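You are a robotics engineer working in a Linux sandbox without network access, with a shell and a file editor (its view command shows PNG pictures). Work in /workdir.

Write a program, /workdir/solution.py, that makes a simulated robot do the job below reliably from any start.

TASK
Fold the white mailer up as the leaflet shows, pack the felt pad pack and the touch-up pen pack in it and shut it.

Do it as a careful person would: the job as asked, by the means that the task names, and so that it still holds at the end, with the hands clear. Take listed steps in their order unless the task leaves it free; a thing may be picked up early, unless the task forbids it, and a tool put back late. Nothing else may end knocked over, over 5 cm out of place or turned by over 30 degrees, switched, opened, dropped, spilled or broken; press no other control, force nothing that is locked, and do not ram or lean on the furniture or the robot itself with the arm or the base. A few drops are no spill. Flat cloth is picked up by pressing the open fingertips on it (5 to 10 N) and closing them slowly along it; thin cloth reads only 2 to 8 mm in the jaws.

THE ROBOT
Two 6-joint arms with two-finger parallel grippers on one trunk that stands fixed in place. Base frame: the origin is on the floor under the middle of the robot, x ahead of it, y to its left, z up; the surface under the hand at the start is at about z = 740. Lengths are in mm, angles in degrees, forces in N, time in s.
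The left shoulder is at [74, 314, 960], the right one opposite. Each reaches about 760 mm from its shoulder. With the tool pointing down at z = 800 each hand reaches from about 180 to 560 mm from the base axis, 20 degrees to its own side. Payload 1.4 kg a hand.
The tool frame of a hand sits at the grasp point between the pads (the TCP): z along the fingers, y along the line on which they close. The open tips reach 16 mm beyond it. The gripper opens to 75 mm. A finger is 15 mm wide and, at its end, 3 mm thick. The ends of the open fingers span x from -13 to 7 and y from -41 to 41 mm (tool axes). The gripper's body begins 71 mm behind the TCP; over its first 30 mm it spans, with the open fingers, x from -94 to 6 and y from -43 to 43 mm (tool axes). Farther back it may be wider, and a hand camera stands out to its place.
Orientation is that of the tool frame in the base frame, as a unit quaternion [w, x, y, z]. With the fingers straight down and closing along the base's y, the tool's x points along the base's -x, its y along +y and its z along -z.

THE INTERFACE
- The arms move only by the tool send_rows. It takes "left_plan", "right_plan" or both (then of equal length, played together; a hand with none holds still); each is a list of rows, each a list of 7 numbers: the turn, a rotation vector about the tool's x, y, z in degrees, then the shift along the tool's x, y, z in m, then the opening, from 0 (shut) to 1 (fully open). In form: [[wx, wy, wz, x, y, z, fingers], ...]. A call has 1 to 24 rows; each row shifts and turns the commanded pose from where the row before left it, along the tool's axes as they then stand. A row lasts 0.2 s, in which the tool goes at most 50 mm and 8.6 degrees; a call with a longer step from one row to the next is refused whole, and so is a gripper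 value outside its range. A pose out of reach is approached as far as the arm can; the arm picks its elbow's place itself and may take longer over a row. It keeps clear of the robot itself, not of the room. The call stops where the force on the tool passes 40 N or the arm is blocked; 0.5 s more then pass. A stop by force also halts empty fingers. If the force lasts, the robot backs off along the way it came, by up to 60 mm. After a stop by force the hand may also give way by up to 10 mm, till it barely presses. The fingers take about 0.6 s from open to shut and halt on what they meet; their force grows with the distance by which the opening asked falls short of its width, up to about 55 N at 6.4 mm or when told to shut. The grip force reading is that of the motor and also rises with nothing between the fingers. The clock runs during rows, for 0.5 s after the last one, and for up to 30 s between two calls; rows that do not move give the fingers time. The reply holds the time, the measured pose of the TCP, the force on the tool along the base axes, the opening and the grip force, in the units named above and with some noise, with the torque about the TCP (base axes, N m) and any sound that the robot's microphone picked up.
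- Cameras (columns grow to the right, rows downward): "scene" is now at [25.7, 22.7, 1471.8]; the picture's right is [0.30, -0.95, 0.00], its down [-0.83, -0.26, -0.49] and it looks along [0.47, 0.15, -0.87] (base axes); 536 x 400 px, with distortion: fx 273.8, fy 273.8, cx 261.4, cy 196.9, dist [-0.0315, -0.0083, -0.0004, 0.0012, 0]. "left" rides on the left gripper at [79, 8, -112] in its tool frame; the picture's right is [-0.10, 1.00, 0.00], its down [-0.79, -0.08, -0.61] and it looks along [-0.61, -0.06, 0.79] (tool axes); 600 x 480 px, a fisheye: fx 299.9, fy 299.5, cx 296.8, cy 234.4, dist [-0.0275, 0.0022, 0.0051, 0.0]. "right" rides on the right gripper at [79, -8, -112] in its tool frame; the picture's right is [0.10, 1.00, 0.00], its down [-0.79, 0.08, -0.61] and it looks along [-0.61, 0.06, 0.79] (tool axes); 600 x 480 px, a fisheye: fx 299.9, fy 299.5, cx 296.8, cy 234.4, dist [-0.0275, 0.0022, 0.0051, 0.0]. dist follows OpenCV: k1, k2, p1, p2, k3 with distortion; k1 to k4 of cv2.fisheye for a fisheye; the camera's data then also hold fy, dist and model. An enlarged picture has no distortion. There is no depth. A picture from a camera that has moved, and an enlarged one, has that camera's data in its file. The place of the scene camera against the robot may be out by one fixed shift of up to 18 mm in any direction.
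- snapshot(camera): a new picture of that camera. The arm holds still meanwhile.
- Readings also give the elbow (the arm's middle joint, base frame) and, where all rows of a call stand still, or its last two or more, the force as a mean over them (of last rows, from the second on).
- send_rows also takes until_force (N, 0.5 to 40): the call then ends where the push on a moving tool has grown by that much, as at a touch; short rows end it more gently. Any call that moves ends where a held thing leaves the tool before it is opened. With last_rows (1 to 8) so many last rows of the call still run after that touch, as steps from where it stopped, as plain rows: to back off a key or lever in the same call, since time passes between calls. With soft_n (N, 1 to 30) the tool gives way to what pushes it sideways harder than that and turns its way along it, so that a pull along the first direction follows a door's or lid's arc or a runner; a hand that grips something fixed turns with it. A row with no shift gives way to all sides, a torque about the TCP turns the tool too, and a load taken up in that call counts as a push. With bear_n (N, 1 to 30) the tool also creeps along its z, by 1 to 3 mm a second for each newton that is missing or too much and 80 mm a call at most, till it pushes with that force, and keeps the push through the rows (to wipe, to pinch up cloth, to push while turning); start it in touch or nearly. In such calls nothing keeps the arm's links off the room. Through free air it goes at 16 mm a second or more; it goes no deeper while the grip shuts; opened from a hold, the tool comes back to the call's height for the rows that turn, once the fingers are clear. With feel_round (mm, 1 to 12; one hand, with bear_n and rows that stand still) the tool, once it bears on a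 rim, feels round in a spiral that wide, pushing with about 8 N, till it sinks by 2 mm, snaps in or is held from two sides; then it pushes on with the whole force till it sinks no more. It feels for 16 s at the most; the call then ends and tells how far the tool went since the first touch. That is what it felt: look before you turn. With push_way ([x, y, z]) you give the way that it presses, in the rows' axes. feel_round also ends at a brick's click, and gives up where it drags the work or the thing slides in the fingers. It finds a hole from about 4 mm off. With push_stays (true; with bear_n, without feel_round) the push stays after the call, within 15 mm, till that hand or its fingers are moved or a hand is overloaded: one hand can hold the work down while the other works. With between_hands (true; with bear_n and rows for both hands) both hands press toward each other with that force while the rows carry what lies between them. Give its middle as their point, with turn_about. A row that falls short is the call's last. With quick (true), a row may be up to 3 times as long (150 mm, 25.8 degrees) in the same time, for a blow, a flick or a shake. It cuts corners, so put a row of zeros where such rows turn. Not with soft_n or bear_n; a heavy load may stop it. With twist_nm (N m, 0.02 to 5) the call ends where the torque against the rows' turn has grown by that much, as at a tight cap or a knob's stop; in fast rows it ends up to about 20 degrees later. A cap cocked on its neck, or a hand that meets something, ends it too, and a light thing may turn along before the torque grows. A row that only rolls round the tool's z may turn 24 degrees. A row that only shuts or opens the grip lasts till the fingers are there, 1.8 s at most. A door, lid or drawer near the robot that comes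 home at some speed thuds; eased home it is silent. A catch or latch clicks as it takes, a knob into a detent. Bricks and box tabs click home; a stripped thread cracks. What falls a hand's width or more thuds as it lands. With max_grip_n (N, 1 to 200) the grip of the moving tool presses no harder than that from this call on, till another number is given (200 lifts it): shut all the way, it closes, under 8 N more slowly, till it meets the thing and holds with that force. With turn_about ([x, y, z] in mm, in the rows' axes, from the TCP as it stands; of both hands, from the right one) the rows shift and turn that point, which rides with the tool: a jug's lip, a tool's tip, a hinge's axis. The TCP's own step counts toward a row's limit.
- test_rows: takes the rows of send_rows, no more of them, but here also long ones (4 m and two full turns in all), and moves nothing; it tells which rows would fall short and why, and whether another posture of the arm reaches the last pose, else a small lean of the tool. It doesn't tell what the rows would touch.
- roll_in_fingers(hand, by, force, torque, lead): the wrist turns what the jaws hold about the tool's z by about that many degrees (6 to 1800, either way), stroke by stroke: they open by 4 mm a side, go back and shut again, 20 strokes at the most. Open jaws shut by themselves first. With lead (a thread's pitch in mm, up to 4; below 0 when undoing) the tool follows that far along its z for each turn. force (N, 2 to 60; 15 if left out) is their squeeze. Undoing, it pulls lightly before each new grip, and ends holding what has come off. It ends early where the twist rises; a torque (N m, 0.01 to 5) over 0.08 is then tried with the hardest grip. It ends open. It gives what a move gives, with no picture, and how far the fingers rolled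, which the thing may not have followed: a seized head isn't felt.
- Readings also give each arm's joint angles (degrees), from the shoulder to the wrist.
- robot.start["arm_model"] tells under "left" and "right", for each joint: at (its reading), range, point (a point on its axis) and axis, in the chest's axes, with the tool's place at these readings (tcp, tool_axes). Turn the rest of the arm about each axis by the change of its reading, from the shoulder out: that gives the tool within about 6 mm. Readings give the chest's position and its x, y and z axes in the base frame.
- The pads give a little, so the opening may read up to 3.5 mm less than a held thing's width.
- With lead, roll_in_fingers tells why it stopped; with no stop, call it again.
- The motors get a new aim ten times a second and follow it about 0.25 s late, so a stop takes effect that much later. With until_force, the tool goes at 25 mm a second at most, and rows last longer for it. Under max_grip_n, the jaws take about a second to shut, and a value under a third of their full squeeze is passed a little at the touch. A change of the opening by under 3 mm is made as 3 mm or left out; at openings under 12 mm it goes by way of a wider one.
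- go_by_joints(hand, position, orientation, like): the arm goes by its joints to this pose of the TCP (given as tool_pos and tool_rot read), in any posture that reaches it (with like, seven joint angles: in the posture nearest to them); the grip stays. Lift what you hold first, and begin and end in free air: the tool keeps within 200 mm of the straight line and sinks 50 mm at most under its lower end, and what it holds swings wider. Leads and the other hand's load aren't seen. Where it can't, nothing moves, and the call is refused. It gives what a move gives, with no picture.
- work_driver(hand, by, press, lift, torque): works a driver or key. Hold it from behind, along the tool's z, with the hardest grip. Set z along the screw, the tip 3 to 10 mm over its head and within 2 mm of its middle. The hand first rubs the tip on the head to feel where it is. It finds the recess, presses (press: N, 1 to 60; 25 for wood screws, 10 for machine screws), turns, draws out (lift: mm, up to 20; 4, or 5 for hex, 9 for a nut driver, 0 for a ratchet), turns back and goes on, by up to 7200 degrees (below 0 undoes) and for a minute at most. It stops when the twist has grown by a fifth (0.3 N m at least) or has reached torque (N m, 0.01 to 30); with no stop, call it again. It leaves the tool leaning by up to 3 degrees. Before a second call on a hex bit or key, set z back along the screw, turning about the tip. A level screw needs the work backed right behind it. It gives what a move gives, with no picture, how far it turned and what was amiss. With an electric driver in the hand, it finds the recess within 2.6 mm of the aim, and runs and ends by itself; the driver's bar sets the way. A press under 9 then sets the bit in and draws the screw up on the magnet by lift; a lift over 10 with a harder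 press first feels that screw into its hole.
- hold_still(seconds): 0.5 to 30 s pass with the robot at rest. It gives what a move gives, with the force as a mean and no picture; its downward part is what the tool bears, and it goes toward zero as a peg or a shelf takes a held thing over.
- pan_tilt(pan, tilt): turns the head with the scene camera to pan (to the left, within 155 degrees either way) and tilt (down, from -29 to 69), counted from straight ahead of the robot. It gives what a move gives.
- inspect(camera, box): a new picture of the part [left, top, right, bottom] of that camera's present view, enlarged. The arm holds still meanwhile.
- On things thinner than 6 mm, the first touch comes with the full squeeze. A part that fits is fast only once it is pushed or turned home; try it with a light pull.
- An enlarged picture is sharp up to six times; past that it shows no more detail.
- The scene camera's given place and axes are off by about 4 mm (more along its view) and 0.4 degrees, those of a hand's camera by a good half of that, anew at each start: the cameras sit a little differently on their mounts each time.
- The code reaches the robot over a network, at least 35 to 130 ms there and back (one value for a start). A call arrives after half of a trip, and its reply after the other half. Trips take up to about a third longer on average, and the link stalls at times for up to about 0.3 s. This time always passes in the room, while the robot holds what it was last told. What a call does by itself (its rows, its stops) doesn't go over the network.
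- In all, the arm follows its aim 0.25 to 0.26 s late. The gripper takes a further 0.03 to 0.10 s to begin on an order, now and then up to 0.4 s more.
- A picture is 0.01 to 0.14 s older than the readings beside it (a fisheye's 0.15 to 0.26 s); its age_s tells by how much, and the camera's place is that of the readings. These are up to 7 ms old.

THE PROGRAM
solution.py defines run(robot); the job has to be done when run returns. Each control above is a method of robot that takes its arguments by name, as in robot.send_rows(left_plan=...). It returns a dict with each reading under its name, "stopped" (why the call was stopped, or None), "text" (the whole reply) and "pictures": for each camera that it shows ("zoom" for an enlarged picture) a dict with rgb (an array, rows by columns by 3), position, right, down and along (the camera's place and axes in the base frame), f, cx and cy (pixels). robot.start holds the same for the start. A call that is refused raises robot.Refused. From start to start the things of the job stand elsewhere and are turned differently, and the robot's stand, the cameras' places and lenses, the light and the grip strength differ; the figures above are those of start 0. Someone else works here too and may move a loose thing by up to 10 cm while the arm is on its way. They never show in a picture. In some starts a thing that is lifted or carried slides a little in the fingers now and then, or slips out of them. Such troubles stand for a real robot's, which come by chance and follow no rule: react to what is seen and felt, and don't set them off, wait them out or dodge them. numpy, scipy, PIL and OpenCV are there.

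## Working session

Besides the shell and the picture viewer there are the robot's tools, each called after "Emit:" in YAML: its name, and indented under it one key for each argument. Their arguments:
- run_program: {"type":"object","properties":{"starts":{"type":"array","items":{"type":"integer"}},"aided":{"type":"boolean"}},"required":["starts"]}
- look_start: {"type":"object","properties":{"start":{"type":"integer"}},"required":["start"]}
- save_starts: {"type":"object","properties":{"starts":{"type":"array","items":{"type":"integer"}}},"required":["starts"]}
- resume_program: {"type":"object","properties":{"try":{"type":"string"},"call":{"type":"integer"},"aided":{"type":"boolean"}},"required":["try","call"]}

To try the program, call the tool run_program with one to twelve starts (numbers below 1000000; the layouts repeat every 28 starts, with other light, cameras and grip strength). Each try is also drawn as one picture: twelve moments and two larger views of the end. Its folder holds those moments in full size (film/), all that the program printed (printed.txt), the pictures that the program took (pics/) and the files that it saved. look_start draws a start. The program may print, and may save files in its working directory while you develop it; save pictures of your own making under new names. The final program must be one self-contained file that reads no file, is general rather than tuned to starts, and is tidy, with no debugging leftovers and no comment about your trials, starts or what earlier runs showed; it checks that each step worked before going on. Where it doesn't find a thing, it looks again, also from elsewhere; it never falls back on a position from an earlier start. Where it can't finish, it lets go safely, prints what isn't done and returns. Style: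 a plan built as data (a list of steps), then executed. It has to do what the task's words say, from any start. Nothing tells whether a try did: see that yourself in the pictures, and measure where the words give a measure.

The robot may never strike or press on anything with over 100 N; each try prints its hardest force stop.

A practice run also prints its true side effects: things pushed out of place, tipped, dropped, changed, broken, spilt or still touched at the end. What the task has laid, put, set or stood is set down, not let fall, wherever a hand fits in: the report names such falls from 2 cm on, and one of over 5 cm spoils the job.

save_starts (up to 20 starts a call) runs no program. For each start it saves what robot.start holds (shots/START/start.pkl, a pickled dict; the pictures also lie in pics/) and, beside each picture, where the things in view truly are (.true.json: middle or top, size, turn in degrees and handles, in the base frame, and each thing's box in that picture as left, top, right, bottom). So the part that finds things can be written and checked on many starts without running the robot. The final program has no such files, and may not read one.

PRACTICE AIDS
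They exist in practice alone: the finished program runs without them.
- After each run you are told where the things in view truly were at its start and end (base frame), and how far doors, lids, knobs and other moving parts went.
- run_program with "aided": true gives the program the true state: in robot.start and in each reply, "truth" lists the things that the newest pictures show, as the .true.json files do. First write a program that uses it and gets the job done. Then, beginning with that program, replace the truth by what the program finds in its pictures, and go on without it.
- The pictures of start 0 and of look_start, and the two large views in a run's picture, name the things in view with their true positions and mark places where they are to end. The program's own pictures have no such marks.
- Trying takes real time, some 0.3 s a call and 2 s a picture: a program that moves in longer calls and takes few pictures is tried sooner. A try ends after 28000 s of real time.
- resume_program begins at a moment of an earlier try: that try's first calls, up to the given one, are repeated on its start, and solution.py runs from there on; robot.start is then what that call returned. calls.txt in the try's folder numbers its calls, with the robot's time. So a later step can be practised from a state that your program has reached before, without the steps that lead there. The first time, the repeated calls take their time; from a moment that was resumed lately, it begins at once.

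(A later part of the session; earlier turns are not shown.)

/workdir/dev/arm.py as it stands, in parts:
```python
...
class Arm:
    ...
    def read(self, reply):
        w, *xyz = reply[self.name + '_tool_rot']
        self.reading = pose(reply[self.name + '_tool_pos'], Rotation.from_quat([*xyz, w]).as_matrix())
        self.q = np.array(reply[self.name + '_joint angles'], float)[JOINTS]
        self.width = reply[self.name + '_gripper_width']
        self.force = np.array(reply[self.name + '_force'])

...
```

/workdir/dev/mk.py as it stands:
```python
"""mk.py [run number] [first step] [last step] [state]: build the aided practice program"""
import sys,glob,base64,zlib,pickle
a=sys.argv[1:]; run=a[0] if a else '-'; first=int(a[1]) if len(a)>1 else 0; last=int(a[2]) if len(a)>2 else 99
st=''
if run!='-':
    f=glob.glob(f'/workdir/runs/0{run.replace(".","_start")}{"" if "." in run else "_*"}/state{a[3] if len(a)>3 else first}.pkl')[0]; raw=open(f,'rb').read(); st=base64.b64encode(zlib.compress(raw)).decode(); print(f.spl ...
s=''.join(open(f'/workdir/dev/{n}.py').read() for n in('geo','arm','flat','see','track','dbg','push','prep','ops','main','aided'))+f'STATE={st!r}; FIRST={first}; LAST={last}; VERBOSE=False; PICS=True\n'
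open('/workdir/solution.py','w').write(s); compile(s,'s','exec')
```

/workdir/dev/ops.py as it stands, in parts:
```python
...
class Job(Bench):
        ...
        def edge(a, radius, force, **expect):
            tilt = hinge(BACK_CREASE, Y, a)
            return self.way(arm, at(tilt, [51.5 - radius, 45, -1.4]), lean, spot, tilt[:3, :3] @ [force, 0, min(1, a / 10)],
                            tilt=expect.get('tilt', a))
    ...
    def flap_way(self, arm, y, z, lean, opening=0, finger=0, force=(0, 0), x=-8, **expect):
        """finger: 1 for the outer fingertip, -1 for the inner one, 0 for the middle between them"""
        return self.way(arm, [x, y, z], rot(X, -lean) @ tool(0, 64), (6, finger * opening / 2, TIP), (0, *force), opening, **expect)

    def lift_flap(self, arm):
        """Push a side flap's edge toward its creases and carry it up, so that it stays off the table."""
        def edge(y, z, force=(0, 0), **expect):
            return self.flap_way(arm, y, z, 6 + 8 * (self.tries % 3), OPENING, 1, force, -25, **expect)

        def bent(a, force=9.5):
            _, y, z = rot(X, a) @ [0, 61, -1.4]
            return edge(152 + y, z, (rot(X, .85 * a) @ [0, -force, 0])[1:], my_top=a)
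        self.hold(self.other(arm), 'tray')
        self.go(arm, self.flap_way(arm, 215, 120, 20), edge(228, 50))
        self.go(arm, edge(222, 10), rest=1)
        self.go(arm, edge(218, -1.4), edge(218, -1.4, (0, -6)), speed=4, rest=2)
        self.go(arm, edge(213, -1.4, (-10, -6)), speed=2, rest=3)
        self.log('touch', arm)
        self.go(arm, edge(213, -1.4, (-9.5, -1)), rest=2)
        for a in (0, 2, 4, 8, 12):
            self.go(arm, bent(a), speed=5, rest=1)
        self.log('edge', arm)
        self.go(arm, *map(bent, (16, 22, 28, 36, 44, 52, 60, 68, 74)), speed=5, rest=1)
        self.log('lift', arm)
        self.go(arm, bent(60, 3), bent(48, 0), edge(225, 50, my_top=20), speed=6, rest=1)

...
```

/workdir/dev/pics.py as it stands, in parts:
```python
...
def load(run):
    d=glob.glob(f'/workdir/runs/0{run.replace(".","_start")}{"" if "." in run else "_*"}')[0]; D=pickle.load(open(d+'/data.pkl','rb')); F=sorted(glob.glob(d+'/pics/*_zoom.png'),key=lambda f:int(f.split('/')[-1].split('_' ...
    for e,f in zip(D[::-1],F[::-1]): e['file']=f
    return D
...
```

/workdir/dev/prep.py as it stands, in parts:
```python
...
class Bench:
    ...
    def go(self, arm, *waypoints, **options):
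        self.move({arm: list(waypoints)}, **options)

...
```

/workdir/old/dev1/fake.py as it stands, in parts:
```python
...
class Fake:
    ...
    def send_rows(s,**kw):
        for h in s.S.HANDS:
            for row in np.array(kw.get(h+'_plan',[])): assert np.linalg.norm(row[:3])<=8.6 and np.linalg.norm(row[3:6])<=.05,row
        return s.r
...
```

View /tmp/m.png

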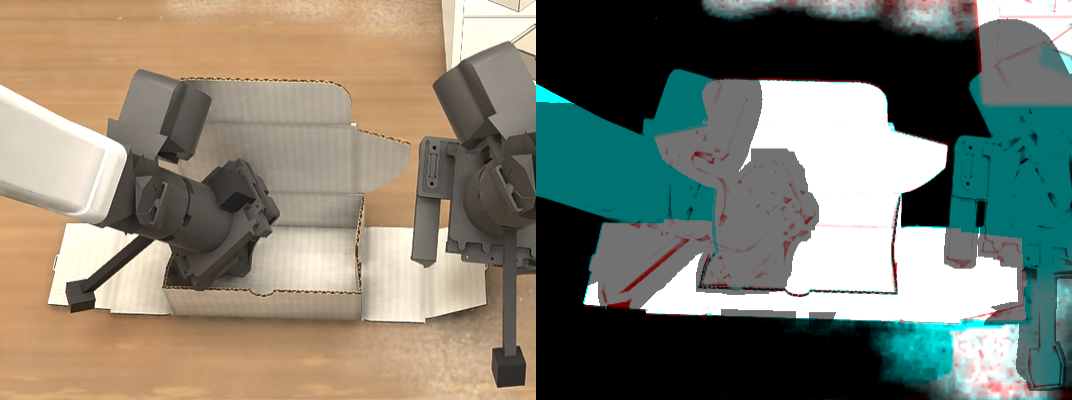

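```bash
cd /workdir/dev; python - <<'E'
s=open('ops.py').read()
s=s.replace("edge(225, 50, my_top=20), speed=6, rest=1)","edge(225, 50, my_top=20), speed=6)\n        self.go(arm, edge(262, 62), self.flap_way(arm, 262, 62, 30), speed=14)")
open('ops.py','w').write(s)
E
for p in "444 85" "432 20"; do python dry.py 18 21 $p 0 e:42 l:3| cut -c1-150 | grep -E '^[0-9]|o27[0-9]|o28[0-9]|ELB|STR|TRO' ; done; python mk.py - 0
```

```text
18 lift_flap ('right',) row 1336
   o276 rows 1337-1350: Lbody/lid:2@1350 Lbody/tuck:2@1350 
   o276 rows 1351-1360: Lm5/tuck:-8@1354 Lcarriage-/front:2@1354 Lbody/lid:3@1354 
19 roll_flap ('right',) row 1444
20 lift_flap ('left',) row 1565
   o276 rows 1566-1571: Lm5/tuck:-8@1566 Lcarriage-/front:2@1566 Lbody/lid:3@1566 
   o276 rows 1572-1580: Lm5/tuck:-3@1572 Lbody/lid:3@1572 
   o276 rows 1588-1601: Rbody/lid:2@1601 Rbody/tuck:2@1601 
   o276 rows 1602-1611: Rcarriage+/front:2@1605 Rbody/lid:2@1603 
21 roll_flap ('left',) row 1695
18 lift_flap ('right',) row 1332
   o276 rows 1333-1346: Lbody/lid:2@1346 Lbody/tuck:2@1346 
   o276 rows 1347-1356: Lm5/tuck:-3@1350 Lcarriage-/front:2@1350 Lbody/lid:3@1350 
19 roll_flap ('right',) row 1440
20 lift_flap ('left',) row 1561
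   o276 rows 1562-1567: Lm5/tuck:-3@1562 Lcarriage-/front:2@1562 Lbody/lid:3@1562 
   o276 rows 1568-1576: Lbody/lid:3@1568 
   o276 rows 1584-1597: Rbody/lid:2@1597 Rbody/tuck:2@1597 
   o276 rows 1598-1607: Rm5/tuck:-0@1601 Rcarriage+/front:2@1601 Rbody/lid:2@1599 
21 roll_flap ('left',) row 1691
```

Emit:
run_program:
  starts: [10,11,12,13]
  aided: true

```text
start 10: the program ran to its end; ended at 1309 s after 673 calls; force stops 6, the hardest at 40 N; side effects: none; picture: runs/093_start10/film.png
truly, at the start (base frame, mm): white mailer middle [428.0, 120.0, 741.0], turned 158.0 degrees; felt pad pack middle [365.0, -318.0, 748.0], turned -48.0 degrees; white mailer inside top [426.0, 116.0, 743.0], turned 158.0 degrees; touch-up pen pack middle [378.0, 398.0, 748.0], turned 151.0 degrees; white mailer tuck flap middle [339.0, -97.0, 741.0], turned to -0.0 degrees (shut 90.0, open 0.0); white mailer lid middle [367.0, -27.0, 741.0], turned to -0.0 degrees (shut 90.0, open 0.0); white mailer right lid wing middle [272.0, 12.0, 741.0], turned to 0.0 degrees (shut 90.0, open 0.0); white mailer left lid wing middle [462.0, -67.0, 741.0], turned to 0.0 degrees (shut 90.0, open 0.0); white mailer right front ear middle [354.0, 236.0, 741.0], turned to -0.0 degrees (shut 90.0, open 0.0); white mailer back wall middle [397.0, 46.0, 741.0], turned to -0.0 degrees (shut 90.0, open 0.0); white mailer right outer wall middle [315.0, 167.0, 741.0], turned to -0.0 degrees (shut 90.0, open 0.0); white mailer right wall top middle [285.0, 179.0, 741.0], turned to -0.0 degrees (shut 90.0, open 0.0); white mailer right inner wall middle [256.0, 191.0, 741.0], turned to -0.0 degrees (shut 90.0, open 0.0); white mailer right back ear middle [294.0, 90.0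, 741.0], turned to 0.0 degrees (shut 90.0, open 0.0); white mailer front wall middle [458.0, 194.0, 741.0], turned to 0.0 degrees (shut 90.0, open 0.0); white mailer left back ear middle [502.0, 4.0, 741.0], turned to 0.0 degrees (shut 90.0, open 0.0)
truly, at the end (base frame, mm): white mailer middle [450.0, 83.0, 741.0], turned -89.0 degrees; touch-up pen pack middle [435.0, 81.0, 758.0], turned 88.0 degrees; white mailer left wall top middle [449.0, 173.0, 800.0], turned to 80.5 degrees (shut 90.0, open 0.0); white mailer right wall top middle [452.0, -8.0, 800.0], turned to 80.6 degrees (shut 90.0, open 0.0); white mailer left front ear middle [419.0, 172.0, 769.0], turned to 89.4 degrees (shut 90.0, open 0.0); white mailer left outer wall middle [449.0, 176.0, 771.0], turned to 89.6 degrees (shut 90.0, open 0.0); white mailer right front ear middle [423.0, -8.0, 769.0], turned to 89.4 degrees (shut 90.0, open 0.0); white mailer left inner wall middle [449.0, 169.0, 772.0], turned to 98.6 degrees (shut 90.0, open 0.0); white mailer right outer wall middle [452.0, -11.0, 771.0], turned to 89.6 degrees (shut 90.0, open 0.0); white mailer left lid wing middle [450.0, 162.0, 776.0], turned to 96.9 degrees (shut 90.0, open 0.0); white mailer right inner wall middle [452.0, -4.0, 772.0], turned to 98.6 degrees (shut 90.0, open 0.0); white mailer right lid wing middle [453.0, 3.0, 776.0], turned to 96.6 degrees (shut 90.0, open 0.0); white mailer lid middle [451.0, 83.0, 797.0], turned to 91.4 degrees (shut 90.0, open 0.0); white mailer front wall middle [399.0, 81.0, 770.0], turned to 89.2 degrees (shut 90.0, open 0.0); white mailer tuck flap middle [402.0, 82.0, 769.0], turned to 88.1 degrees (shut 90.0, open 0.0); white mailer back wall middle [501.0, 84.0, 771.0],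 turned to 91.2 degrees (shut 90.0, open 0.0)
truly, parts that move: white mailer tuck flap turns from 90 (shut) to 0 (open) degrees: -0 at the start, -0.1 to 156.9 on the way, 88.1 at the end; white mailer lid turns from 90 (shut) to 0 (open) degrees: -0 at the start, -3.6 to 91.4 on the way, 91.4 at the end; white mailer right lid wing turns from 90 (shut) to 0 (open) degrees: 0 at the start, 0 to 164.5 on the way, 96.6 at the end; white mailer left lid wing turns from 90 (shut) to 0 (open) degrees: 0 at the start, -15.1 to 166.4 on the way, 96.9 at the end; white mailer right front ear turns from 90 (shut) to 0 (open) degrees: -0 at the start, -23.7 to 172 on the way, 89.4 at the end; white mailer back wall turns from 90 (shut) to 0 (open) degrees: -0 at the start, -0 to 147.4 on the way, 91.2 at the end; white mailer right outer wall turns from 90 (shut) to 0 (open) degrees: -0 at the start, -0.1 to 90.6 on the way, 89.6 at the end; white mailer right wall top turns from 90 (shut) to 0 (open) degrees: -0 at the start, -0.4 to 98.2 on the way, 80.6 at the end
end call 673 looks off: 2 back=91 front=89 lid=91 rfe=89 lbe=89 rbe=90 ro=90 lw=97 rw=97 tuck=94 rt=81 lo=90 ri=99 li=99 lfe=89 lt=80

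start 11: the program ran to its end; ended at 829 s after 327 calls; force stops 0; side effects: ck pads broken; picture: runs/093_start11/film.png
truly, at the start (base frame, mm): white mailer middle [454.0, 28.0, 741.0], turned -64.0 degrees; felt pad pack middle [450.0, -252.0, 748.0], turned -102.0 degrees; white mailer inside top [457.0, 29.0, 743.0], turned -64.0 degrees; touch-up pen pack middle [579.0, 401.0, 748.0], turned 61.0 degrees; white mailer front wall middle [381.0, -7.0, 741.0], turned to 0.0 degrees (shut 90.0, open 0.0); white mailer right front ear middle [431.0, -108.0, 741.0], turned to -0.0 degrees (shut 90.0, open 0.0); white mailer left front ear middle [334.0, 95.0, 741.0], turned to -0.0 degrees (shut 90.0, open 0.0); white mailer right outer wall middle [507.0, -83.0, 741.0], turned to -0.0 degrees (shut 90.0, open 0.0); white mailer right wall top middle [520.0, -112.0, 741.0], turned to -0.0 degrees (shut 90.0, open 0.0); white mailer right inner wall middle [534.0, -140.0, 741.0], turned to -0.0 degrees (shut 90.0, open 0.0); white mailer left outer wall middle [401.0, 138.0, 741.0], turned to -0.0 degrees (shut 90.0, open 0.0); white mailer back wall middle [526.0, 63.0, 741.0], turned to -0.0 degrees (shut 90.0, open 0.0); white mailer right back ear middle [573.0, -40.0, 741.0], turned to 0.0 degrees (shut 90.0, open 0.0); white mailer left wall top middle [387.0, 167.0, 741.0], turned to -0.0 degrees (shut 90.0, open 0.0); white mailer left inner wall middle [373.0, 196.0, 741.0], turned to -0.0 degrees (shut 90.0, open 0.0); white mailer left back ear middle [476.0, 163.0, 741.0], turned to 0.0 degrees (shut 90.0, open 0.0)
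truly, at the end (base frame, mm): white mailer middle [458.0, 77.0, 741.0], turned -87.0 degrees; felt pad pack middle [425.0, -321.0, 748.0], turned -104.0 degrees; white mailer inside top [462.0, 77.0, 743.0], turned -87.0 degrees; touch-up pen pack middle [431.0, 486.0, 748.0], turned 61.0 degrees; white mailer right inner wall middle [468.0, -110.0, 742.0], turned to 0.4 degrees (shut 90.0, open 0.0); white mailer right front ear middle [403.0, -39.0, 767.0], turned to -1.7 degrees (shut 90.0, open 0.0); white mailer left inner wall middle [448.0, 263.0, 742.0], turned to 0.0 degrees (shut 90.0, open 0.0); white mailer right wall top middle [466.0, -78.0, 742.0], turned to -0.3 degrees (shut 90.0, open 0.0); white mailer left wall top middle [450.0, 231.0, 742.0], turned to -0.0 degrees (shut 90.0, open 0.0); white mailer right lid wing middle [545.0, -22.0, 846.0], turned to 0.2 degrees (shut 90.0, open 0.0); white mailer right outer wall middle [465.0, -46.0, 742.0], turned to 0.1 degrees (shut 90.0, open 0.0); white mailer left front ear middle [413.0, 159.0, 775.0], turned to 103.3 degrees (shut 90.0, open 0.0); white mailer left outer wall middle [452.0, 199.0, 742.0], turned to 0.0 degrees (shut 90.0, open 0.0); white mailer right back ear middle [528.0, -32.0, 767.0], turned to -12.3 degrees (shut 90.0, open 0.0); white mailer left lid wing middle [533.0, 184.0, 846.0], turned to 0.5 degrees (shut 90.0, open 0.0); white mailer left back ear middle [491.0, 166.0, 774.0], turned to 96.1 degrees (shut 90.0, open 0.0)
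truly, parts that move: white mailer front wall turns from 90 (shut) to 0 (open) degrees: 0 at the start, 0 to 144.1 on the way, 69.8 at the end; white mailer right front ear turns from 90 (shut) to 0 (open) degrees: -0 at the start, -21.8 to -0 on the way, -1.7 at the end; white mailer left front ear turns from 90 (shut) to 0 (open) degrees: -0 at the start, -21.8 to 172 on the way, 103.3 at the end; white mailer right outer wall turns from 90 (shut) to 0 (open) degrees: -0 at the start, -0.1 to 1.2 on the way, 0.1 at the end; white mailer right wall top turns from 90 (shut) to 0 (open) degrees: -0 at the start, -0.4 to 0.1 on the way, -0.3 at the end; white mailer right inner wall turns from 90 (shut) to 0 (open) degrees: -0 at the start, -0 to 0.4 on the way, 0.4 at the end; white mailer left outer wall turns from 90 (shut) to 0 (open) degrees: -0 at the start, -0 to 0.2 on the way, 0 at the end; white mailer back wall turns from 90 (shut) to 0 (open) degrees: -0 at the start, -0 to 147.2 on the way, 73.6 at the end
fold the left front ear in: stopped in row 23 (left hand): the arm was blocked (forearm on something outside); the commanded pose is now the measured one
again 12
again 14
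again 14
again 14
fold the right front ear in: 31 is not a number from 0.5 to 30
again 14
fold the right front ear in: 41 is not a number from 0.5 to 30
again 14
fold the right front ear in: 51 is not a number from 0.5 to 30
NOT DONE 14 fold the right front ear in
end call 327 looks off: 0 back=74 front=70 rfe=-2 rbe=-12 lbe=96 lfe=103

start 12: the program ran to its end; ended at 2027 s after 1082 calls; force stops 0; side effects: none; picture: runs/093_start12/film.png
truly, at the start (base frame, mm): white mailer middle [414.0, 41.0, 741.0], turned -110.0 degrees; felt pad pack middle [382.0, -352.0, 748.0], turned -107.0 degrees; white mailer inside top [417.0, 39.0, 743.0], turned -110.0 degrees; touch-up pen pack middle [535.0, 360.0, 748.0], turned 144.0 degrees; white mailer front wall middle [338.0, 68.0, 741.0], turned to 0.0 degrees (shut 90.0, open 0.0); white mailer left front ear middle [378.0, 174.0, 741.0], turned to -0.0 degrees (shut 90.0, open 0.0); white mailer right front ear middle [301.0, -38.0, 741.0], turned to -0.0 degrees (shut 90.0, open 0.0); white mailer left outer wall middle [456.0, 156.0, 741.0], turned to -0.0 degrees (shut 90.0, open 0.0); white mailer right inner wall middle [350.0, -134.0, 741.0], turned to -0.0 degrees (shut 90.0, open 0.0); white mailer right wall top middle [361.0, -105.0, 741.0], turned to -0.0 degrees (shut 90.0, open 0.0); white mailer right outer wall middle [372.0, -74.0, 741.0], turned to -0.0 degrees (shut 90.0, open 0.0); white mailer left wall top middle [467.0, 186.0, 741.0], turned to -0.0 degrees (shut 90.0, open 0.0); white mailer left inner wall middle [478.0, 216.0, 741.0], turned to -0.0 degrees (shut 90.0, open 0.0); white mailer back wall middle [489.0, 13.0, 741.0], turned to -0.0 degrees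 (shut 90.0, open 0.0); white mailer left back ear middle [527.0, 119.0, 741.0], turned to 0.0 degrees (shut 90.0, open 0.0); white mailer right back ear middle [449.0, -92.0, 741.0], turned to 0.0 degrees (shut 90.0, open 0.0)
truly, at the end (base frame, mm): white mailer middle [425.0, 15.0, 741.0], turned -90.0 degrees; touch-up pen pack middle [410.0, 14.0, 751.0], turned 88.0 degrees; white mailer left wall top middle [424.0, 105.0, 800.0], turned to 79.8 degrees (shut 90.0, open 0.0); white mailer right wall top middle [425.0, -75.0, 800.0], turned to 80.2 degrees (shut 90.0, open 0.0); white mailer left front ear middle [395.0, 105.0, 769.0], turned to 89.5 degrees (shut 90.0, open 0.0); white mailer left outer wall middle [424.0, 108.0, 771.0], turned to 89.6 degrees (shut 90.0, open 0.0); white mailer right front ear middle [396.0, -76.0, 769.0], turned to 89.5 degrees (shut 90.0, open 0.0); white mailer left inner wall middle [424.0, 101.0, 773.0], turned to 99.4 degrees (shut 90.0, open 0.0); white mailer right outer wall middle [425.0, -79.0, 771.0], turned to 89.6 degrees (shut 90.0, open 0.0); white mailer left lid wing middle [425.0, 95.0, 776.0], turned to 94.9 degrees (shut 90.0, open 0.0); white mailer right inner wall middle [425.0, -72.0, 772.0], turned to 99.0 degrees (shut 90.0, open 0.0); white mailer right lid wing middle [426.0, -64.0, 776.0], turned to 99.8 degrees (shut 90.0, open 0.0); white mailer lid middle [425.0, 15.0, 797.0], turned to 91.5 degrees (shut 90.0, open 0.0); white mailer front wall middle [373.0, 14.0, 770.0], turned to 89.3 degrees (shut 90.0, open 0.0); white mailer tuck flap middle [376.0, 15.0, 769.0], turned to 88.1 degrees (shut 90.0, open 0.0); white mailer back wall middle [475.0, 15.0, 771.0], turned to 91.2 degrees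 (shut 90.0, open 0.0)
truly, parts that move: white mailer front wall turns from 90 (shut) to 0 (open) degrees: 0 at the start, 0 to 144.5 on the way, 89.3 at the end; white mailer left front ear turns from 90 (shut) to 0 (open) degrees: -0 at the start, -22.8 to 172 on the way, 89.5 at the end; white mailer right front ear turns from 90 (shut) to 0 (open) degrees: -0 at the start, -22.8 to 172 on the way, 89.5 at the end; white mailer left outer wall turns from 90 (shut) to 0 (open) degrees: -0 at the start, -0 to 90.4 on the way, 89.6 at the end; white mailer right inner wall turns from 90 (shut) to 0 (open) degrees: -0 at the start, -0 to 122.7 on the way, 99 at the end; white mailer right wall top turns from 90 (shut) to 0 (open) degrees: -0 at the start, -0.3 to 98.6 on the way, 80.2 at the end; white mailer right outer wall turns from 90 (shut) to 0 (open) degrees: -0 at the start, -1.3 to 90.6 on the way, 89.6 at the end; white mailer left wall top turns from 90 (shut) to 0 (open) degrees: -0 at the start, -0 to 98.5 on the way, 79.8 at the end
slide the mailer between the hands: the mailer does not follow the fingers
again 4
square the front wall: row 1 (row 1: the arm would meet the robot's body; short by 8.0 mm and 1.0 degrees)
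again 16
end call 1082 looks off: 2 back=91 front=89 lid=92 rfe=90 lbe=89 lw=95 ro=90 rbe=89 rw=100 tuck=92 rt=80 lo=90 ri=99 li=99 lfe=90 lt=80

start 13: the program ran to its end; ended at 1112 s after 503 calls; force stops 0; side effects: none; picture: runs/093_start13/film.png
truly, at the start (base frame, mm): white mailer middle [454.0, 77.0, 741.0], turned -79.0 degrees; felt pad pack middle [354.0, -207.0, 748.0], turned 121.0 degrees; white mailer inside top [458.0, 77.0, 743.0], turned -79.0 degrees; touch-up pen pack middle [402.0, 353.0, 748.0], turned -169.0 degrees; white mailer right front ear middle [397.0, -49.0, 741.0], turned to -0.0 degrees (shut 90.0, open 0.0); white mailer front wall middle [375.0, 62.0, 741.0], turned to 0.0 degrees (shut 90.0, open 0.0); white mailer left front ear middle [355.0, 172.0, 741.0], turned to -0.0 degrees (shut 90.0, open 0.0); white mailer left inner wall middle [419.0, 260.0, 741.0], turned to -0.0 degrees (shut 90.0, open 0.0); white mailer left wall top middle [424.0, 229.0, 741.0], turned to -0.0 degrees (shut 90.0, open 0.0); white mailer right outer wall middle [477.0, -44.0, 741.0], turned to -0.0 degrees (shut 90.0, open 0.0); white mailer left outer wall middle [431.0, 197.0, 741.0], turned to -0.0 degrees (shut 90.0, open 0.0); white mailer right wall top middle [483.0, -75.0, 741.0], turned to -0.0 degrees (shut 90.0, open 0.0); white mailer right inner wall middle [489.0, -106.0, 741.0], turned to -0.0 degrees (shut 90.0, open 0.0); white mailer left back ear middle [510.0, 202.0, 741.0], turned to 0.0 degrees (shut 90.0, open 0.0); white mailer right back ear middle [553.0, -19.0, 741.0], turned to 0.0 degrees (shut 90.0, open 0.0); white mailer back wall middle [533.0, 92.0, 741.0], turned to -0.0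 degrees (shut 90.0, open 0.0)
truly, at the end (base frame, mm): white mailer middle [430.0, 120.0, 741.0], turned -90.0 degrees; felt pad pack middle [458.0, 90.0, 751.0], turned -90.0 degrees; white mailer inside top [434.0, 120.0, 743.0], turned -90.0 degrees; touch-up pen pack middle [419.0, 115.0, 757.0], turned 83.0 degrees; white mailer left wall top middle [429.0, 210.0, 800.0], turned to 80.2 degrees (shut 90.0, open 0.0); white mailer left front ear middle [400.0, 210.0, 769.0], turned to 89.5 degrees (shut 90.0, open 0.0); white mailer left lid wing middle [480.0, 223.0, 850.0], turned to -0.2 degrees (shut 90.0, open 0.0); white mailer left outer wall middle [429.0, 213.0, 771.0], turned to 89.6 degrees (shut 90.0, open 0.0); white mailer left inner wall middle [429.0, 206.0, 772.0], turned to 99.0 degrees (shut 90.0, open 0.0); white mailer front wall middle [378.0, 119.0, 770.0], turned to 89.4 degrees (shut 90.0, open 0.0); white mailer tuck flap middle [480.0, 120.0, 925.0], turned to 0.3 degrees (shut 90.0, open 0.0); white mailer lid middle [481.0, 120.0, 849.0], turned to 1.4 degrees (shut 90.0, open 0.0); white mailer back wall middle [482.0, 120.0, 771.0], turned to 89.6 degrees (shut 90.0, open 0.0); white mailer right wall top middle [431.0, 30.0, 800.0], turned to 85.7 degrees (shut 90.0, open 0.0); white mailer right front ear middle [402.0, 29.0, 769.0], turned to 89.4 degrees (shut 90.0, open 0.0); white mailer right inner wall middle [431.0, 33.0, 772.0], turned to 93.6 degrees (shut 90.0, open 0.0)
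truly, parts that move: white mailer right front ear turns from 90 (shut) to 0 (open) degrees: -0 at the start, -21.2 to 172 on the way, 89.4 at the end; white mailer front wall turns from 90 (shut) to 0 (open) degrees: 0 at the start, 0 to 143.9 on the way, 89.4 at the end; white mailer left front ear turns from 90 (shut) to 0 (open) degrees: -0 at the start, -21.2 to 172 on the way, 89.5 at the end; white mailer left inner wall turns from 90 (shut) to 0 (open) degrees: -0 at the start, -0 to 110.2 on the way, 99 at the end; white mailer left wall top turns from 90 (shut) to 0 (open) degrees: -0 at the start, -0 to 98.4 on the way, 80.2 at the end; white mailer right outer wall turns from 90 (shut) to 0 (open) degrees: -0 at the start, -0 to 90.6 on the way, 89.5 at the end; white mailer left outer wall turns from 90 (shut) to 0 (open) degrees: -0 at the start, -0 to 90.4 on the way, 89.6 at the end; white mailer right wall top turns from 90 (shut) to 0 (open) degrees: -0 at the start, -0.3 to 98.1 on the way, 85.7 at the end
again 18
again 18
again 18
pack the pen pack: row 1 (row 1: the arm can't take that pose from this posture; short by 0.0 mm and 4.0 degrees)
again 23
pack the pen pack: the pen pack is not to be seen
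again 23
pack the pen pack: the pen pack is not to be seen
again 23
pack the pen pack: the pen pack is not to be seen
again 23
pack the pen pack: the pen pack is not to be seen
again 23
pack the pen pack: the pen pack is not to be seen
NOT DONE 23 pack the pen pack
end call 503 looks off: 1 back=90 front=89 rfe=89 rbe=89 ro=90 lbe=89 rt=86 lo=90 ri=94 li=99 lfe=90 lt=80
```

```bash
cd /workdir; L=runs/093_start11/log.txt; grep -v 'sight' $L | awk '/^==/{p=($0 ~ /lay the|front ear in try [01]|wing back/)} p' | cut -c1-190 | uniq | head -70; cat runs/093_start11/printed.txt | head -5; ls runs/093_start11 | head -50 | tr '\n' ' '
```

```text
== lay the felt pad pack aside try 0 (2) call 30
  felt pad pack [ 438.6 -255.8] 78
  35 seen [-0.7  0.7  0. ]: @454,28,741 y26 t0 | r[-121 -252   76]w75
  37 gripped:  | r[-121 -251    8]w44
  39 down:  | r[-175 -303    8]w44
    40 {'heard': 'crack'} None
  felt pad pack [ 413.2 -324.8] 76
== lay the pen pack aside try 0 (3) call 43
  pen pack [561.6 397.3] 62
  pen pack [562.3 398. ] 62
  48 seen [1.6 0.2 0. ]:  | l[276 282  77]w75
  50 gripped:  | l[278 281   7]w27
  52 down:  | l[178 424  11]w27
  pen pack [414.4 481.8] 62
== bend the left wing back try 0 (10) call 195
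  199 spread: lbe=-12 lw=-14 lid=3 rbe=-12 @462,79,742 | l[ 61 114 125]w2
  204 look [445.1  73.5] -0.4 q0.93 front=86 back=87 lfe=-9 lbe=-12 rfe=-8 rbe=-14
== fold the left front ear in try 0 (12) call 204
  209 held: back=88 @462,78,741 | r[-11 -29  -4]w0
  210 look [445.   73.6] -0.4 q0.93 front=86 back=87 lfe=-8 lbe=-13 rfe=-8 rbe=-14
  212 at:  | l[-76 118  16]w0
    213 {'the left forearm leant on something, up to 11 N': ''} stopped in row 23 (left hand): the arm was blocked (forearm on something outside); the commanded pose is now the measured one
  214 trouble stopped in row 23 (left hand): the arm was blocked (forearm on something outside); the commanded pose is now the measured one: back=87 front=76 lfe=153 @457,77,741 y2 | l[-42  
  221 look [440.1  71.7] 2.6 q0.94 front=75 back=87 lfe=85 lbe=-12 rfe=-9 rbe=-12
== fold the left front ear in try 1 (12) call 221
  223 held: back=86 lfe=85 | r[ -4 -21   3]w0
  224 look [439.8  72.3] 2.4 q0.93 front=75 back=86 lbe=-13 rfe=-9 rbe=-12 lfe=87
  226 at:  | l[-29 111  16]w0
  228 ear: front=69 lfe=172 | l[-51  55  15]w0
  230 off: lfe=103 @456,77,741 | l[-30 114  17]w0
  234 look [439.9  72.3] 2.8 q0.93 front=69 back=86 lbe=-12 rfe=-10 rbe=-12 lfe=105
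== fold the right front ear in try 0 (14) call 244
  249 held:  | l[-14  25  -2]w0
  250 look [439.   71.1] 3.4 q0.93 front=69 back=73 rfe=-9 rbe=-14
  252 at: front=70 rfe=-5 @457,78,741 | r[-46 -91  34]w0
  254 ear: rfe=-2 | r[-25 -26  46]w0
  256 off:  | r[  0 -86  40]w0
  260 look [439.6  71.9] 3.5 q0.93 front=70 back=73 rfe=-2 rbe=-13
== fold the right front ear in try 1 (14) call 260
  262 at:  | r[-44 -93  34]w0
  264 ear:  | r[-31 -26  43]w0
  266 off:  | r[  1 -86  40]w0
  270 look [439.9  71.6] 3.5 q0.93 front=70 back=73 rfe=-2 rbe=-14
fold the left front ear in: stopped in row 23 (left hand): the arm was blocked (forearm on something outside); the commanded pose is now the measured one
again 12
again 14
again 14
again 14
calls.txt data.pkl film film.png log.txt pics printed.txt solution.py state0.pkl state1.pkl state10.pkl state11.pkl state12.pkl state13.pkl state14.pkl state2.pkl state3.pkl state4.pkl state5.pkl state6.pkl state7.pkl state8.pkl state9.pkl 
```

View /workdir/runs/093_start11/film.png

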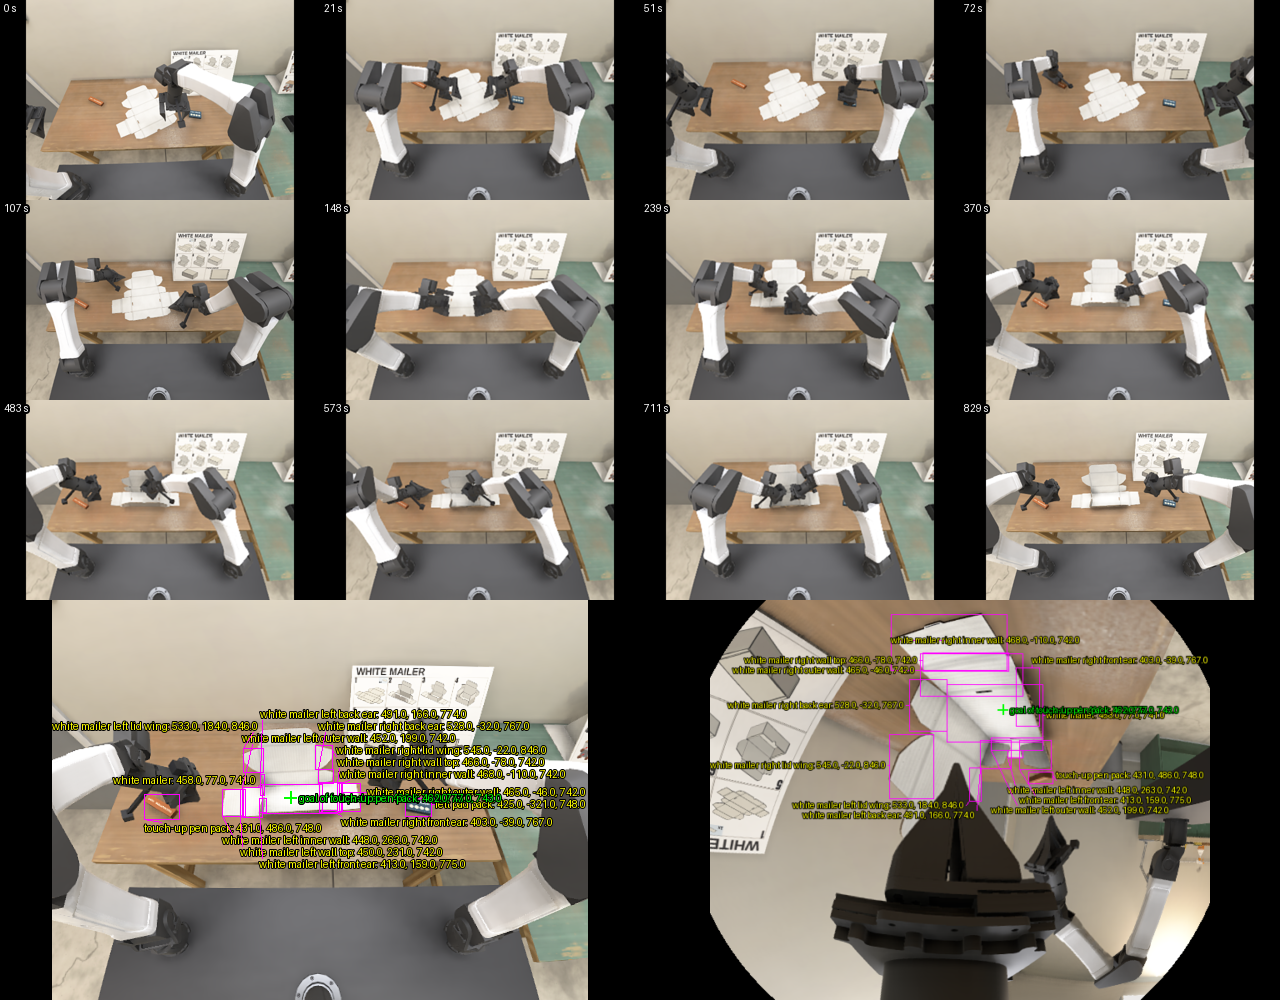

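```bash
cd /workdir; head -3 runs/093_start11/calls.txt | cut -c1-300; grep -E '^ *(36|37|38|39|40|41|213|214|215)\b' runs/093_start11/calls.txt | cut -c1-400; grep -l crack runs/0[6-9]*/log.txt; grep -h -B3 'left the tool' runs/09[23]*/log.txt runs/088*/log.txt | grep -E '^==|left the tool' | cut -c1-80 | sort | uniq -c | sort -rn | head -20
```

```text
1 5.1 s send_rows
2 6.2 s pan_tilt
3 6.3 s snapshot
36 44.8 s send_rows
37 48.7 s send_rows
38 50.9 s send_rows
39 52.5 s send_rows
40 54.7 s send_rows
41 56.8 s send_rows
213 502.9 s send_rows
214 503.0 s inspect
215 504.0 s send_rows
runs/068_start10/log.txt
runs/093_start11/log.txt
      1     586 {} stopped in row 3 (left hand): the held thing left the tool; the comma
      1     576 {} stopped in row 5 (left hand): the held thing left the tool; the comma
      1     422 {} stopped in row 6 (left hand): the held thing left the tool; the comma
      1     1065 {} stopped in row 6 (left hand): the held thing left the tool; the comm
```

```bash
cd /workdir; grep -B5 -A2 crack runs/068_start10/log.txt | cut -c1-200; grep -h -E 'gripped' runs/09[23]*/log.txt runs/088*/log.txt | grep -o 'w[0-9]*$' | sort | uniq -c; python - <<'E'
import pickle
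s=pickle.load(open('/workdir/shots/6/start.pkl','rb')); print([k for k in s if k not in('pictures',)])
E
echo; grep -v sight runs/093_start13/log.txt | awk '/^==/{p=($0 ~ /pack the (felt|pen)|lift the right/ && $0 !~ /pack try [2-5]/)} p' | cut -c1-170 | head -60
```

```text
== 6 crack_back ['right'] call 212
  sight right True [-0.1 -1.2 -0.6] [-0.2  0.  -0. ]
  220 V: back=23 front=6 @458,79,762 y1 t23 | r[-52 -43  74]w75
--
== 17 pack_in ['felt pad pack', 'right'] call 381
  386 seen [ 0.  -4.6 -1.5]:  | r[-167 -361   76]w74
  388 gripped:  | r[-167 -367    6]w45
  391 in: rt=44 @486,264,742 y7 t1 | r[ 11 -54  35]w44
  393 set: rt=40 @486,264,741 t0 | r[ 14 -54  12]w44
    394 {'heard': 'crack'} None
  look [475.8 268.4] 6.6 front=81 back=66 lfe=90 lbe=62 lw=10 lo=42 lt=32 li=69 rfe=3 rw=7 rt=40
== 18 fold_tuck ['right'] call 397
      2 w0
     19 w27
      2 w28
     17 w44
['stopped', 'text', 'time', 'left_tool_pos', 'left_tool_rot', 'left_force', 'left_moment', 'left_gripper_width', 'left_grasp_force', 'left_joint angles', 'left_elbow', 'right_tool_pos', 'right_tool_rot', 'right_force', 'right_moment', 'right_gripper_width', 'right_grasp_force', 'right_joint angles', 'right_elbow', 'chest position', 'chest axes', 'head pan, tilt', 'arm_model']

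== lift the right flap try 0 (18) call 265
  267 held: back=88 lbe=91 @431,120,741 y0 | l[-12  25   0]w0
  268 look [438.7 107.5] 0.3 q0.90 front=87 back=88
  272 touch tips [ -31.5 -133.1    8.3] [ -31.  -207.4   -1.2] F[ 1. -5.  2.]:  | r[ -26 -171    6]w75
  278 edge tips [ -31.  -131.8   22.1] [ -30.6 -206.2   13. ] F[ 0. -6. -1.]: ri=4 ro=2 rt=5 | r[ -25 -169   20]w75
  279 lift tips [-34.5 -90.9  64.4] [ -33.8 -165.1   54.4] F[-0. -2.  0.]:  | r[ -29 -128   62]w75
  282 look [438.3 107.6] 0.3 q0.89 front=87 back=87 lid=2 rt=-3 ro=3
== lift the right flap try 1 (18) call 282
  286 touch tips [ -32.9 -135.3   19.3] [ -32.3 -207.6   -0.2] F[ 0. -7.  0.]: rfe=96 | r[ -27 -172   12]w75
  292 edge tips [ -31.7 -134.1   31.8] [ -31.7 -206.4   12.3] F[-1. -6. -0.]: ri=5 rt=7 | r[ -26 -171   24]w75
  293 lift tips [-35.8 -95.9  72.5] [ -35.5 -168.5   54. ] F[-1. -1. -0.]:  | r[ -30 -133   66]w75
  296 look [438.5 107.8] 0.2 q0.89 front=86 back=87 lid=2 rt=2 ri=-2 ro=2
== lift the right flap try 2 (18) call 296
  300 touch tips [ -33.7 -139.5   27.4] [ -33.3 -208.6   -1.5] F[-2. -6.  3.]:  | r[ -28 -175   15]w75
  306 edge tips [ -32.5 -137.7   40.1] [ -32.5 -206.9   11.4] F[-2. -6. -0.]: ri=4 | r[ -27 -173   28]w75
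  307 lift tips [ -38.  -102.6   79.4] [ -37.8 -172.1   52.4] F[ 0. -0.  0.]: rt=2 | r[ -32 -138   68]w75
  310 look [438.5 107.9] 0.2 q0.89 front=86 back=87 lid=2 rt=2 ri=-2 ro=2
== lift the right flap try 3 (18) call 310
  314 touch tips [ -31.9 -132.9    7.9] [ -31.5 -207.2   -1.8] F[-2. -7.  2.]:  | r[ -26 -170    5]w75
  320 edge tips [ -31.  -131.7   20.5] [ -30.8 -206.1   11.4] F[-0. -5. -0.]: rt=7 @431,121,741 | r[ -25 -169   18]w75
  321 lift tips [-34.3 -99.1  60.8] [ -33.8 -173.7   53.7] F[-0. -4.  1.]: ri=13 ro=8 rt=45 | r[ -29 -137   60]w75
  324 look [438.1 108.3] 0.1 q0.89 front=87 back=87 lid=2 rt=11 ri=2 ro=6
== pack the felt pad pack try 0 (22) call 381
  felt pad pack [ 413.  -288.1] 120
  389 seen [-1.4 -3.2  1.5]: li=99 | r[ -40 -379   79]w75
  391 gripped:  | r[ -42 -385   10]w44
  394 in:  | r[ 13 -45  40]w44
  396 set: lbe=89 | r[ 15 -45  18]w44
  399 shove:  | r[ 18 -26  18]w40
  402 look [438.5 108.3] 0.2 q0.92 
  403 fel [  2. -64.]..[47.  9.]:  | r[ -28 -217  122]w37
== pack the pen pack try 0 (23) call 403
  pen pack [413.7 485. ] 12
  408 seen [-0.5  0.9  0. ]:  | l[-47 373  75]w75
  410 gripped:  | l[-46 373   6]w27
  414 in:  | l[-17  21  38]w27
    415 {'the left forearm leant on something, up to 7 N': ''} None
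  416 set: lid=-2 @431,120,742 | l[ 1 14 23]w27
    417 {'the left forearm leant on something, up to 6 N': '', 'left hand out of reach, approached as far as the arm can': "row 1 (row 1: the arm can't take that pose fro
  418 trouble row 1 (row 1: the arm can't take that pose from this posture; short by 0.0 mm and 4.0 degrees):  | l[ 5 13 25]w27
    419 {'the left forearm leant on something, up to 6 N': ''} None
    420 {'the left forearm leant on something, up to 6 N': ''} None
  423 look [438.3 108.1] 0.4 q0.90 lid=2
== pack the pen pack try 1 (23) call 423
  438 trouble the pen pack is not to be seen: back=90 @430,120,741 | 
  439 look [438.2 107.9] 0.4 q0.91 lid=2
```

```bash
cd /workdir; grep -v sight runs/093_start10/log.txt | awk '/^==/{p=($0 ~ /pack the/)} p' | cut -c1-170 | head -30; grep -E 'force|stopped' runs/093_start10/log.txt | cut -c1-150 | head; grep -v sight runs/093_start12/log.txt | awk '/^==/{p=($0 ~ /square the front/)} p' | cut -c1-200 | head -12; grep -E '^  blank' runs/093_start12/log.txt | sed 's/  blank //' | tr -d '\n' | sed 's/\.[0-9]*//g; s/  */ /g' | cut -c1-1500
```

```text
== pack the felt pad pack try 0 (22) call 556
  felt pad pack [ 355.3 -311.4] 132
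  564 seen [-2.1 -2.5 -1.5]: lfe=89 li=99 lt=80 | r[-103 -379   76]w75
  566 gripped:  | r[-105 -381    6]w44
  569 in: lbe=89 | r[ 11 -43  38]w44
  571 set:  | r[ 13 -44  15]w44
  574 shove: rbe=90 | r[ 15 -24  15]w40
  577 look [445.   81.9] -0.2 q0.90 
  578 fel [ -1. -59.]..[44. 15.]:  | r[ -32 -215  118]w37
== pack the pen pack try 0 (23) call 578
  pen pack [413.  486.4] 150
  583 seen [-0.9 -1.2  0. ]: lfe=90 | l[-55 416  80]w74
  585 gripped:  | l[-55 415  10]w27
  588 in:  | l[-18  21  41]w27
  590 set:  | l[-16  21  24]w27
  595 look [442.8  82.1] 0.6 q0.88 
  596 fel [  2. -60.]..[46. 14.] pen [-33. -55.]..[ 2. 59.]: lfe=89 @454,78,741 y1 | l[-25 215 123]w35
    147 {} stopped in row 2 (right hand): the force on the tool passed its limit at 40 N (the readings are from after the stop); the commanded pose is
    156 {} stopped in row 2 (right hand): the force on the tool passed its limit at 40 N (the readings are from after the stop); the commanded pose is
    165 {} stopped in row 2 (right hand): the force on the tool passed its limit at 40 N (the readings are from after the stop); the commanded pose is
    174 {} stopped in row 2 (right hand): the force on the tool passed its limit at 40 N (the readings are from after the stop); the commanded pose is
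    183 {} stopped in row 2 (right hand): the force on the tool passed its limit at 40 N (the readings are from after the stop); the commanded pose is
    225 {} stopped in row 2 (right hand): the force on the tool passed its limit at 40 N (the readings are from after the stop); the commanded pose is
== square the front wall try 0 (16) call 856
    860 {'left hand out of reach, approached as far as the arm can': "row 11 (row 11: the arm would meet the robot's body; short by 16.0 mm and 5.0 de"} None
    861 {'left hand out of reach, approached as far as the arm can': "row 1 (row 1: the arm would meet the robot's body; short by 8.0 mm and 1.0 degre"} None
  862 trouble row 1 (row 1: the arm would meet the robot's body; short by 8.0 mm and 1.0 degrees): @410,20,741 | l[-83 101  91]w34
  867 look [398.3  18.1] 0.1 q0.91 front=70 back=69 lid=-2
== square the front wall try 1 (16) call 867
    868 {'left hand out of reach, approached as far as the arm can': "row 11 (row 11: the arm would meet the robot's body; short by 13.0 mm and 4.0 de"} None
  870 pinched: back=69 lfe=91 @410,19,742 y1 | l[-36  87  40]w2
  872 pressed: front=93 @409,19,741 y0 | l[-24  89  29]w2
  876 look [398.   17.8] 0.4 q0.89 front=86 back=70 lid=-2
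[402 39] -20[402 39] -20[402 39] -20[417 47] -16[420 20] -3[419 17] -2[415 36] -13[418 15] -2[418 14] -2[421 23] -18[421 0] -9[421 -10] -4[419 -0] -8[424 23] -10[417 8] -4[422 6] -2[419 2] -9[418 -8 ] -4[418 -8] -4[419 -8] -3[419 -8] -3[419 -9] -3[419 -9] -3[419 -9] -3[419 -9] -3[419 -9] -3[419 -9] -3[419 -9] -3[419 -9] -3[419 -9] -3[419 -9] -3[419 -9] -3[419 -9] -3[419 -9] -3[419 -9] -3[419 -9] -3[418 -10] -3[412 10] -13[417 -8] -4[420 23] -6[420 23] -6[420 23] -6[420 23] -6[414 10] -1[389 21] 2[389 19] 1[389 19] 1
```

```bash
cd /workdir; cat > solution.py <<'E'
def run(robot):
    def rows(*g,**k):
        r=robot.send_rows(right_plan=[[0,0,0,0,0,0,v/75] for v in g],**k); return r
    for name,ramp,n in(('jump',(0,65,65,65,65),70),('ramp',(0,21.7,43.3,65,65,65,65),70)):
        F=[]
        for k in range(n):
            r=rows(*ramp)
            if r.get('heard'): print(name,k,'open',r['heard']); return
            r=rows(43.3,21.7,0,0,0,0,0,0,max_grip_n=10); F.append(r['right_grasp_force'])
            if r.get('heard'): print(name,k,'shut',r['heard']); return
        print(name,'none',min(F),max(F),r['right_gripper_width'])
E
```

```text
(no output)
```

Emit:
resume_program:
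  try: "093_start11"
  call: 39

```text
start 11: the program ran to its end; ended at 833 s after 280 calls; force stops 0; side effects: ck pads is still touched; picture: runs/094_start11/film.png
truly, at the start (base frame, mm): white mailer middle [454.0, 28.0, 741.0], turned -64.0 degrees; felt pad pack middle [450.0, -252.0, 748.0], turned -102.0 degrees; white mailer inside top [457.0, 29.0, 743.0], turned -64.0 degrees; touch-up pen pack middle [579.0, 401.0, 748.0], turned 61.0 degrees; white mailer front wall middle [381.0, -7.0, 741.0], turned to 0.0 degrees (shut 90.0, open 0.0); white mailer right front ear middle [431.0, -108.0, 741.0], turned to -0.0 degrees (shut 90.0, open 0.0); white mailer left front ear middle [334.0, 95.0, 741.0], turned to -0.0 degrees (shut 90.0, open 0.0); white mailer right outer wall middle [507.0, -83.0, 741.0], turned to -0.0 degrees (shut 90.0, open 0.0); white mailer right wall top middle [520.0, -112.0, 741.0], turned to -0.0 degrees (shut 90.0, open 0.0); white mailer right inner wall middle [534.0, -140.0, 741.0], turned to -0.0 degrees (shut 90.0, open 0.0); white mailer left outer wall middle [401.0, 138.0, 741.0], turned to -0.0 degrees (shut 90.0, open 0.0); white mailer back wall middle [526.0, 63.0, 741.0], turned to -0.0 degrees (shut 90.0, open 0.0); white mailer right back ear middle [573.0, -40.0, 741.0], turned to 0.0 degrees (shut 90.0, open 0.0); white mailer left wall top middle [387.0, 167.0, 741.0], turned to -0.0 degrees (shut 90.0, open 0.0); white mailer left inner wall middle [373.0, 196.0, 741.0], turned to -0.0 degrees (shut 90.0, open 0.0); white mailer left back ear middle [476.0, 163.0, 741.0], turned to 0.0 degrees (shut 90.0, open 0.0)
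truly, at the end (base frame, mm): white mailer middle [454.0, 28.0, 741.0], turned -64.0 degrees; felt pad pack middle [424.0, -319.0, 749.0], turned -103.0 degrees; white mailer inside top [457.0, 29.0, 743.0], turned -64.0 degrees; touch-up pen pack middle [579.0, 401.0, 748.0], turned 61.0 degrees; white mailer right inner wall middle [534.0, -140.0, 741.0], turned to -0.0 degrees (shut 90.0, open 0.0); white mailer right front ear middle [431.0, -108.0, 741.0], turned to -0.0 degrees (shut 90.0, open 0.0); white mailer right wall top middle [520.0, -112.0, 741.0], turned to -0.0 degrees (shut 90.0, open 0.0); white mailer right outer wall middle [507.0, -83.0, 741.0], turned to -0.0 degrees (shut 90.0, open 0.0); mailer leaflet middle [699.0, -320.0, 873.0], turned -90.0 degrees; white mailer front wall middle [381.0, -7.0, 741.0], turned to 0.0 degrees (shut 90.0, open 0.0); white mailer right back ear middle [573.0, -40.0, 741.0], turned to 0.0 degrees (shut 90.0, open 0.0); white mailer left inner wall middle [373.0, 196.0, 741.0], turned to -0.0 degrees (shut 90.0, open 0.0); white mailer left wall top middle [387.0, 167.0, 741.0], turned to -0.0 degrees (shut 90.0, open 0.0); white mailer left outer wall middle [401.0, 138.0, 741.0], turned to -0.0 degrees (shut 90.0, open 0.0); white mailer right lid wing middle [642.0, 4.0, 741.0], turned to 0.0 degrees (shut 90.0, open 0.0); white mailer left back ear middle [476.0, 163.0, 741.0], turned to 0.0 degrees (shut 90.0, open 0.0)
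truly, parts that move: white mailer front wall turns from 90 (shut) to 0 (open) degrees: 0 at the start, 0 to 0 on the way, 0 at the end; white mailer right front ear turns from 90 (shut) to 0 (open) degrees: -0 at the start, -0 to -0 on the way, -0 at the end; white mailer left front ear turns from 90 (shut) to 0 (open) degrees: -0 at the start, -0 to -0 on the way, -0 at the end; white mailer right outer wall turns from 90 (shut) to 0 (open) degrees: -0 at the start, -0 to -0 on the way, -0 at the end; white mailer right wall top turns from 90 (shut) to 0 (open) degrees: -0 at the start, -0 to -0 on the way, -0 at the end; white mailer right inner wall turns from 90 (shut) to 0 (open) degrees: -0 at the start, -0 to -0 on the way, -0 at the end; white mailer left outer wall turns from 90 (shut) to 0 (open) degrees: -0 at the start, -0 to -0 on the way, -0 at the end; white mailer back wall turns from 90 (shut) to 0 (open) degrees: -0 at the start, -0 to -0 on the way, -0 at the end
jump none 5.6 13.5 43.0
ramp none 10.4 13.6 43.0
```

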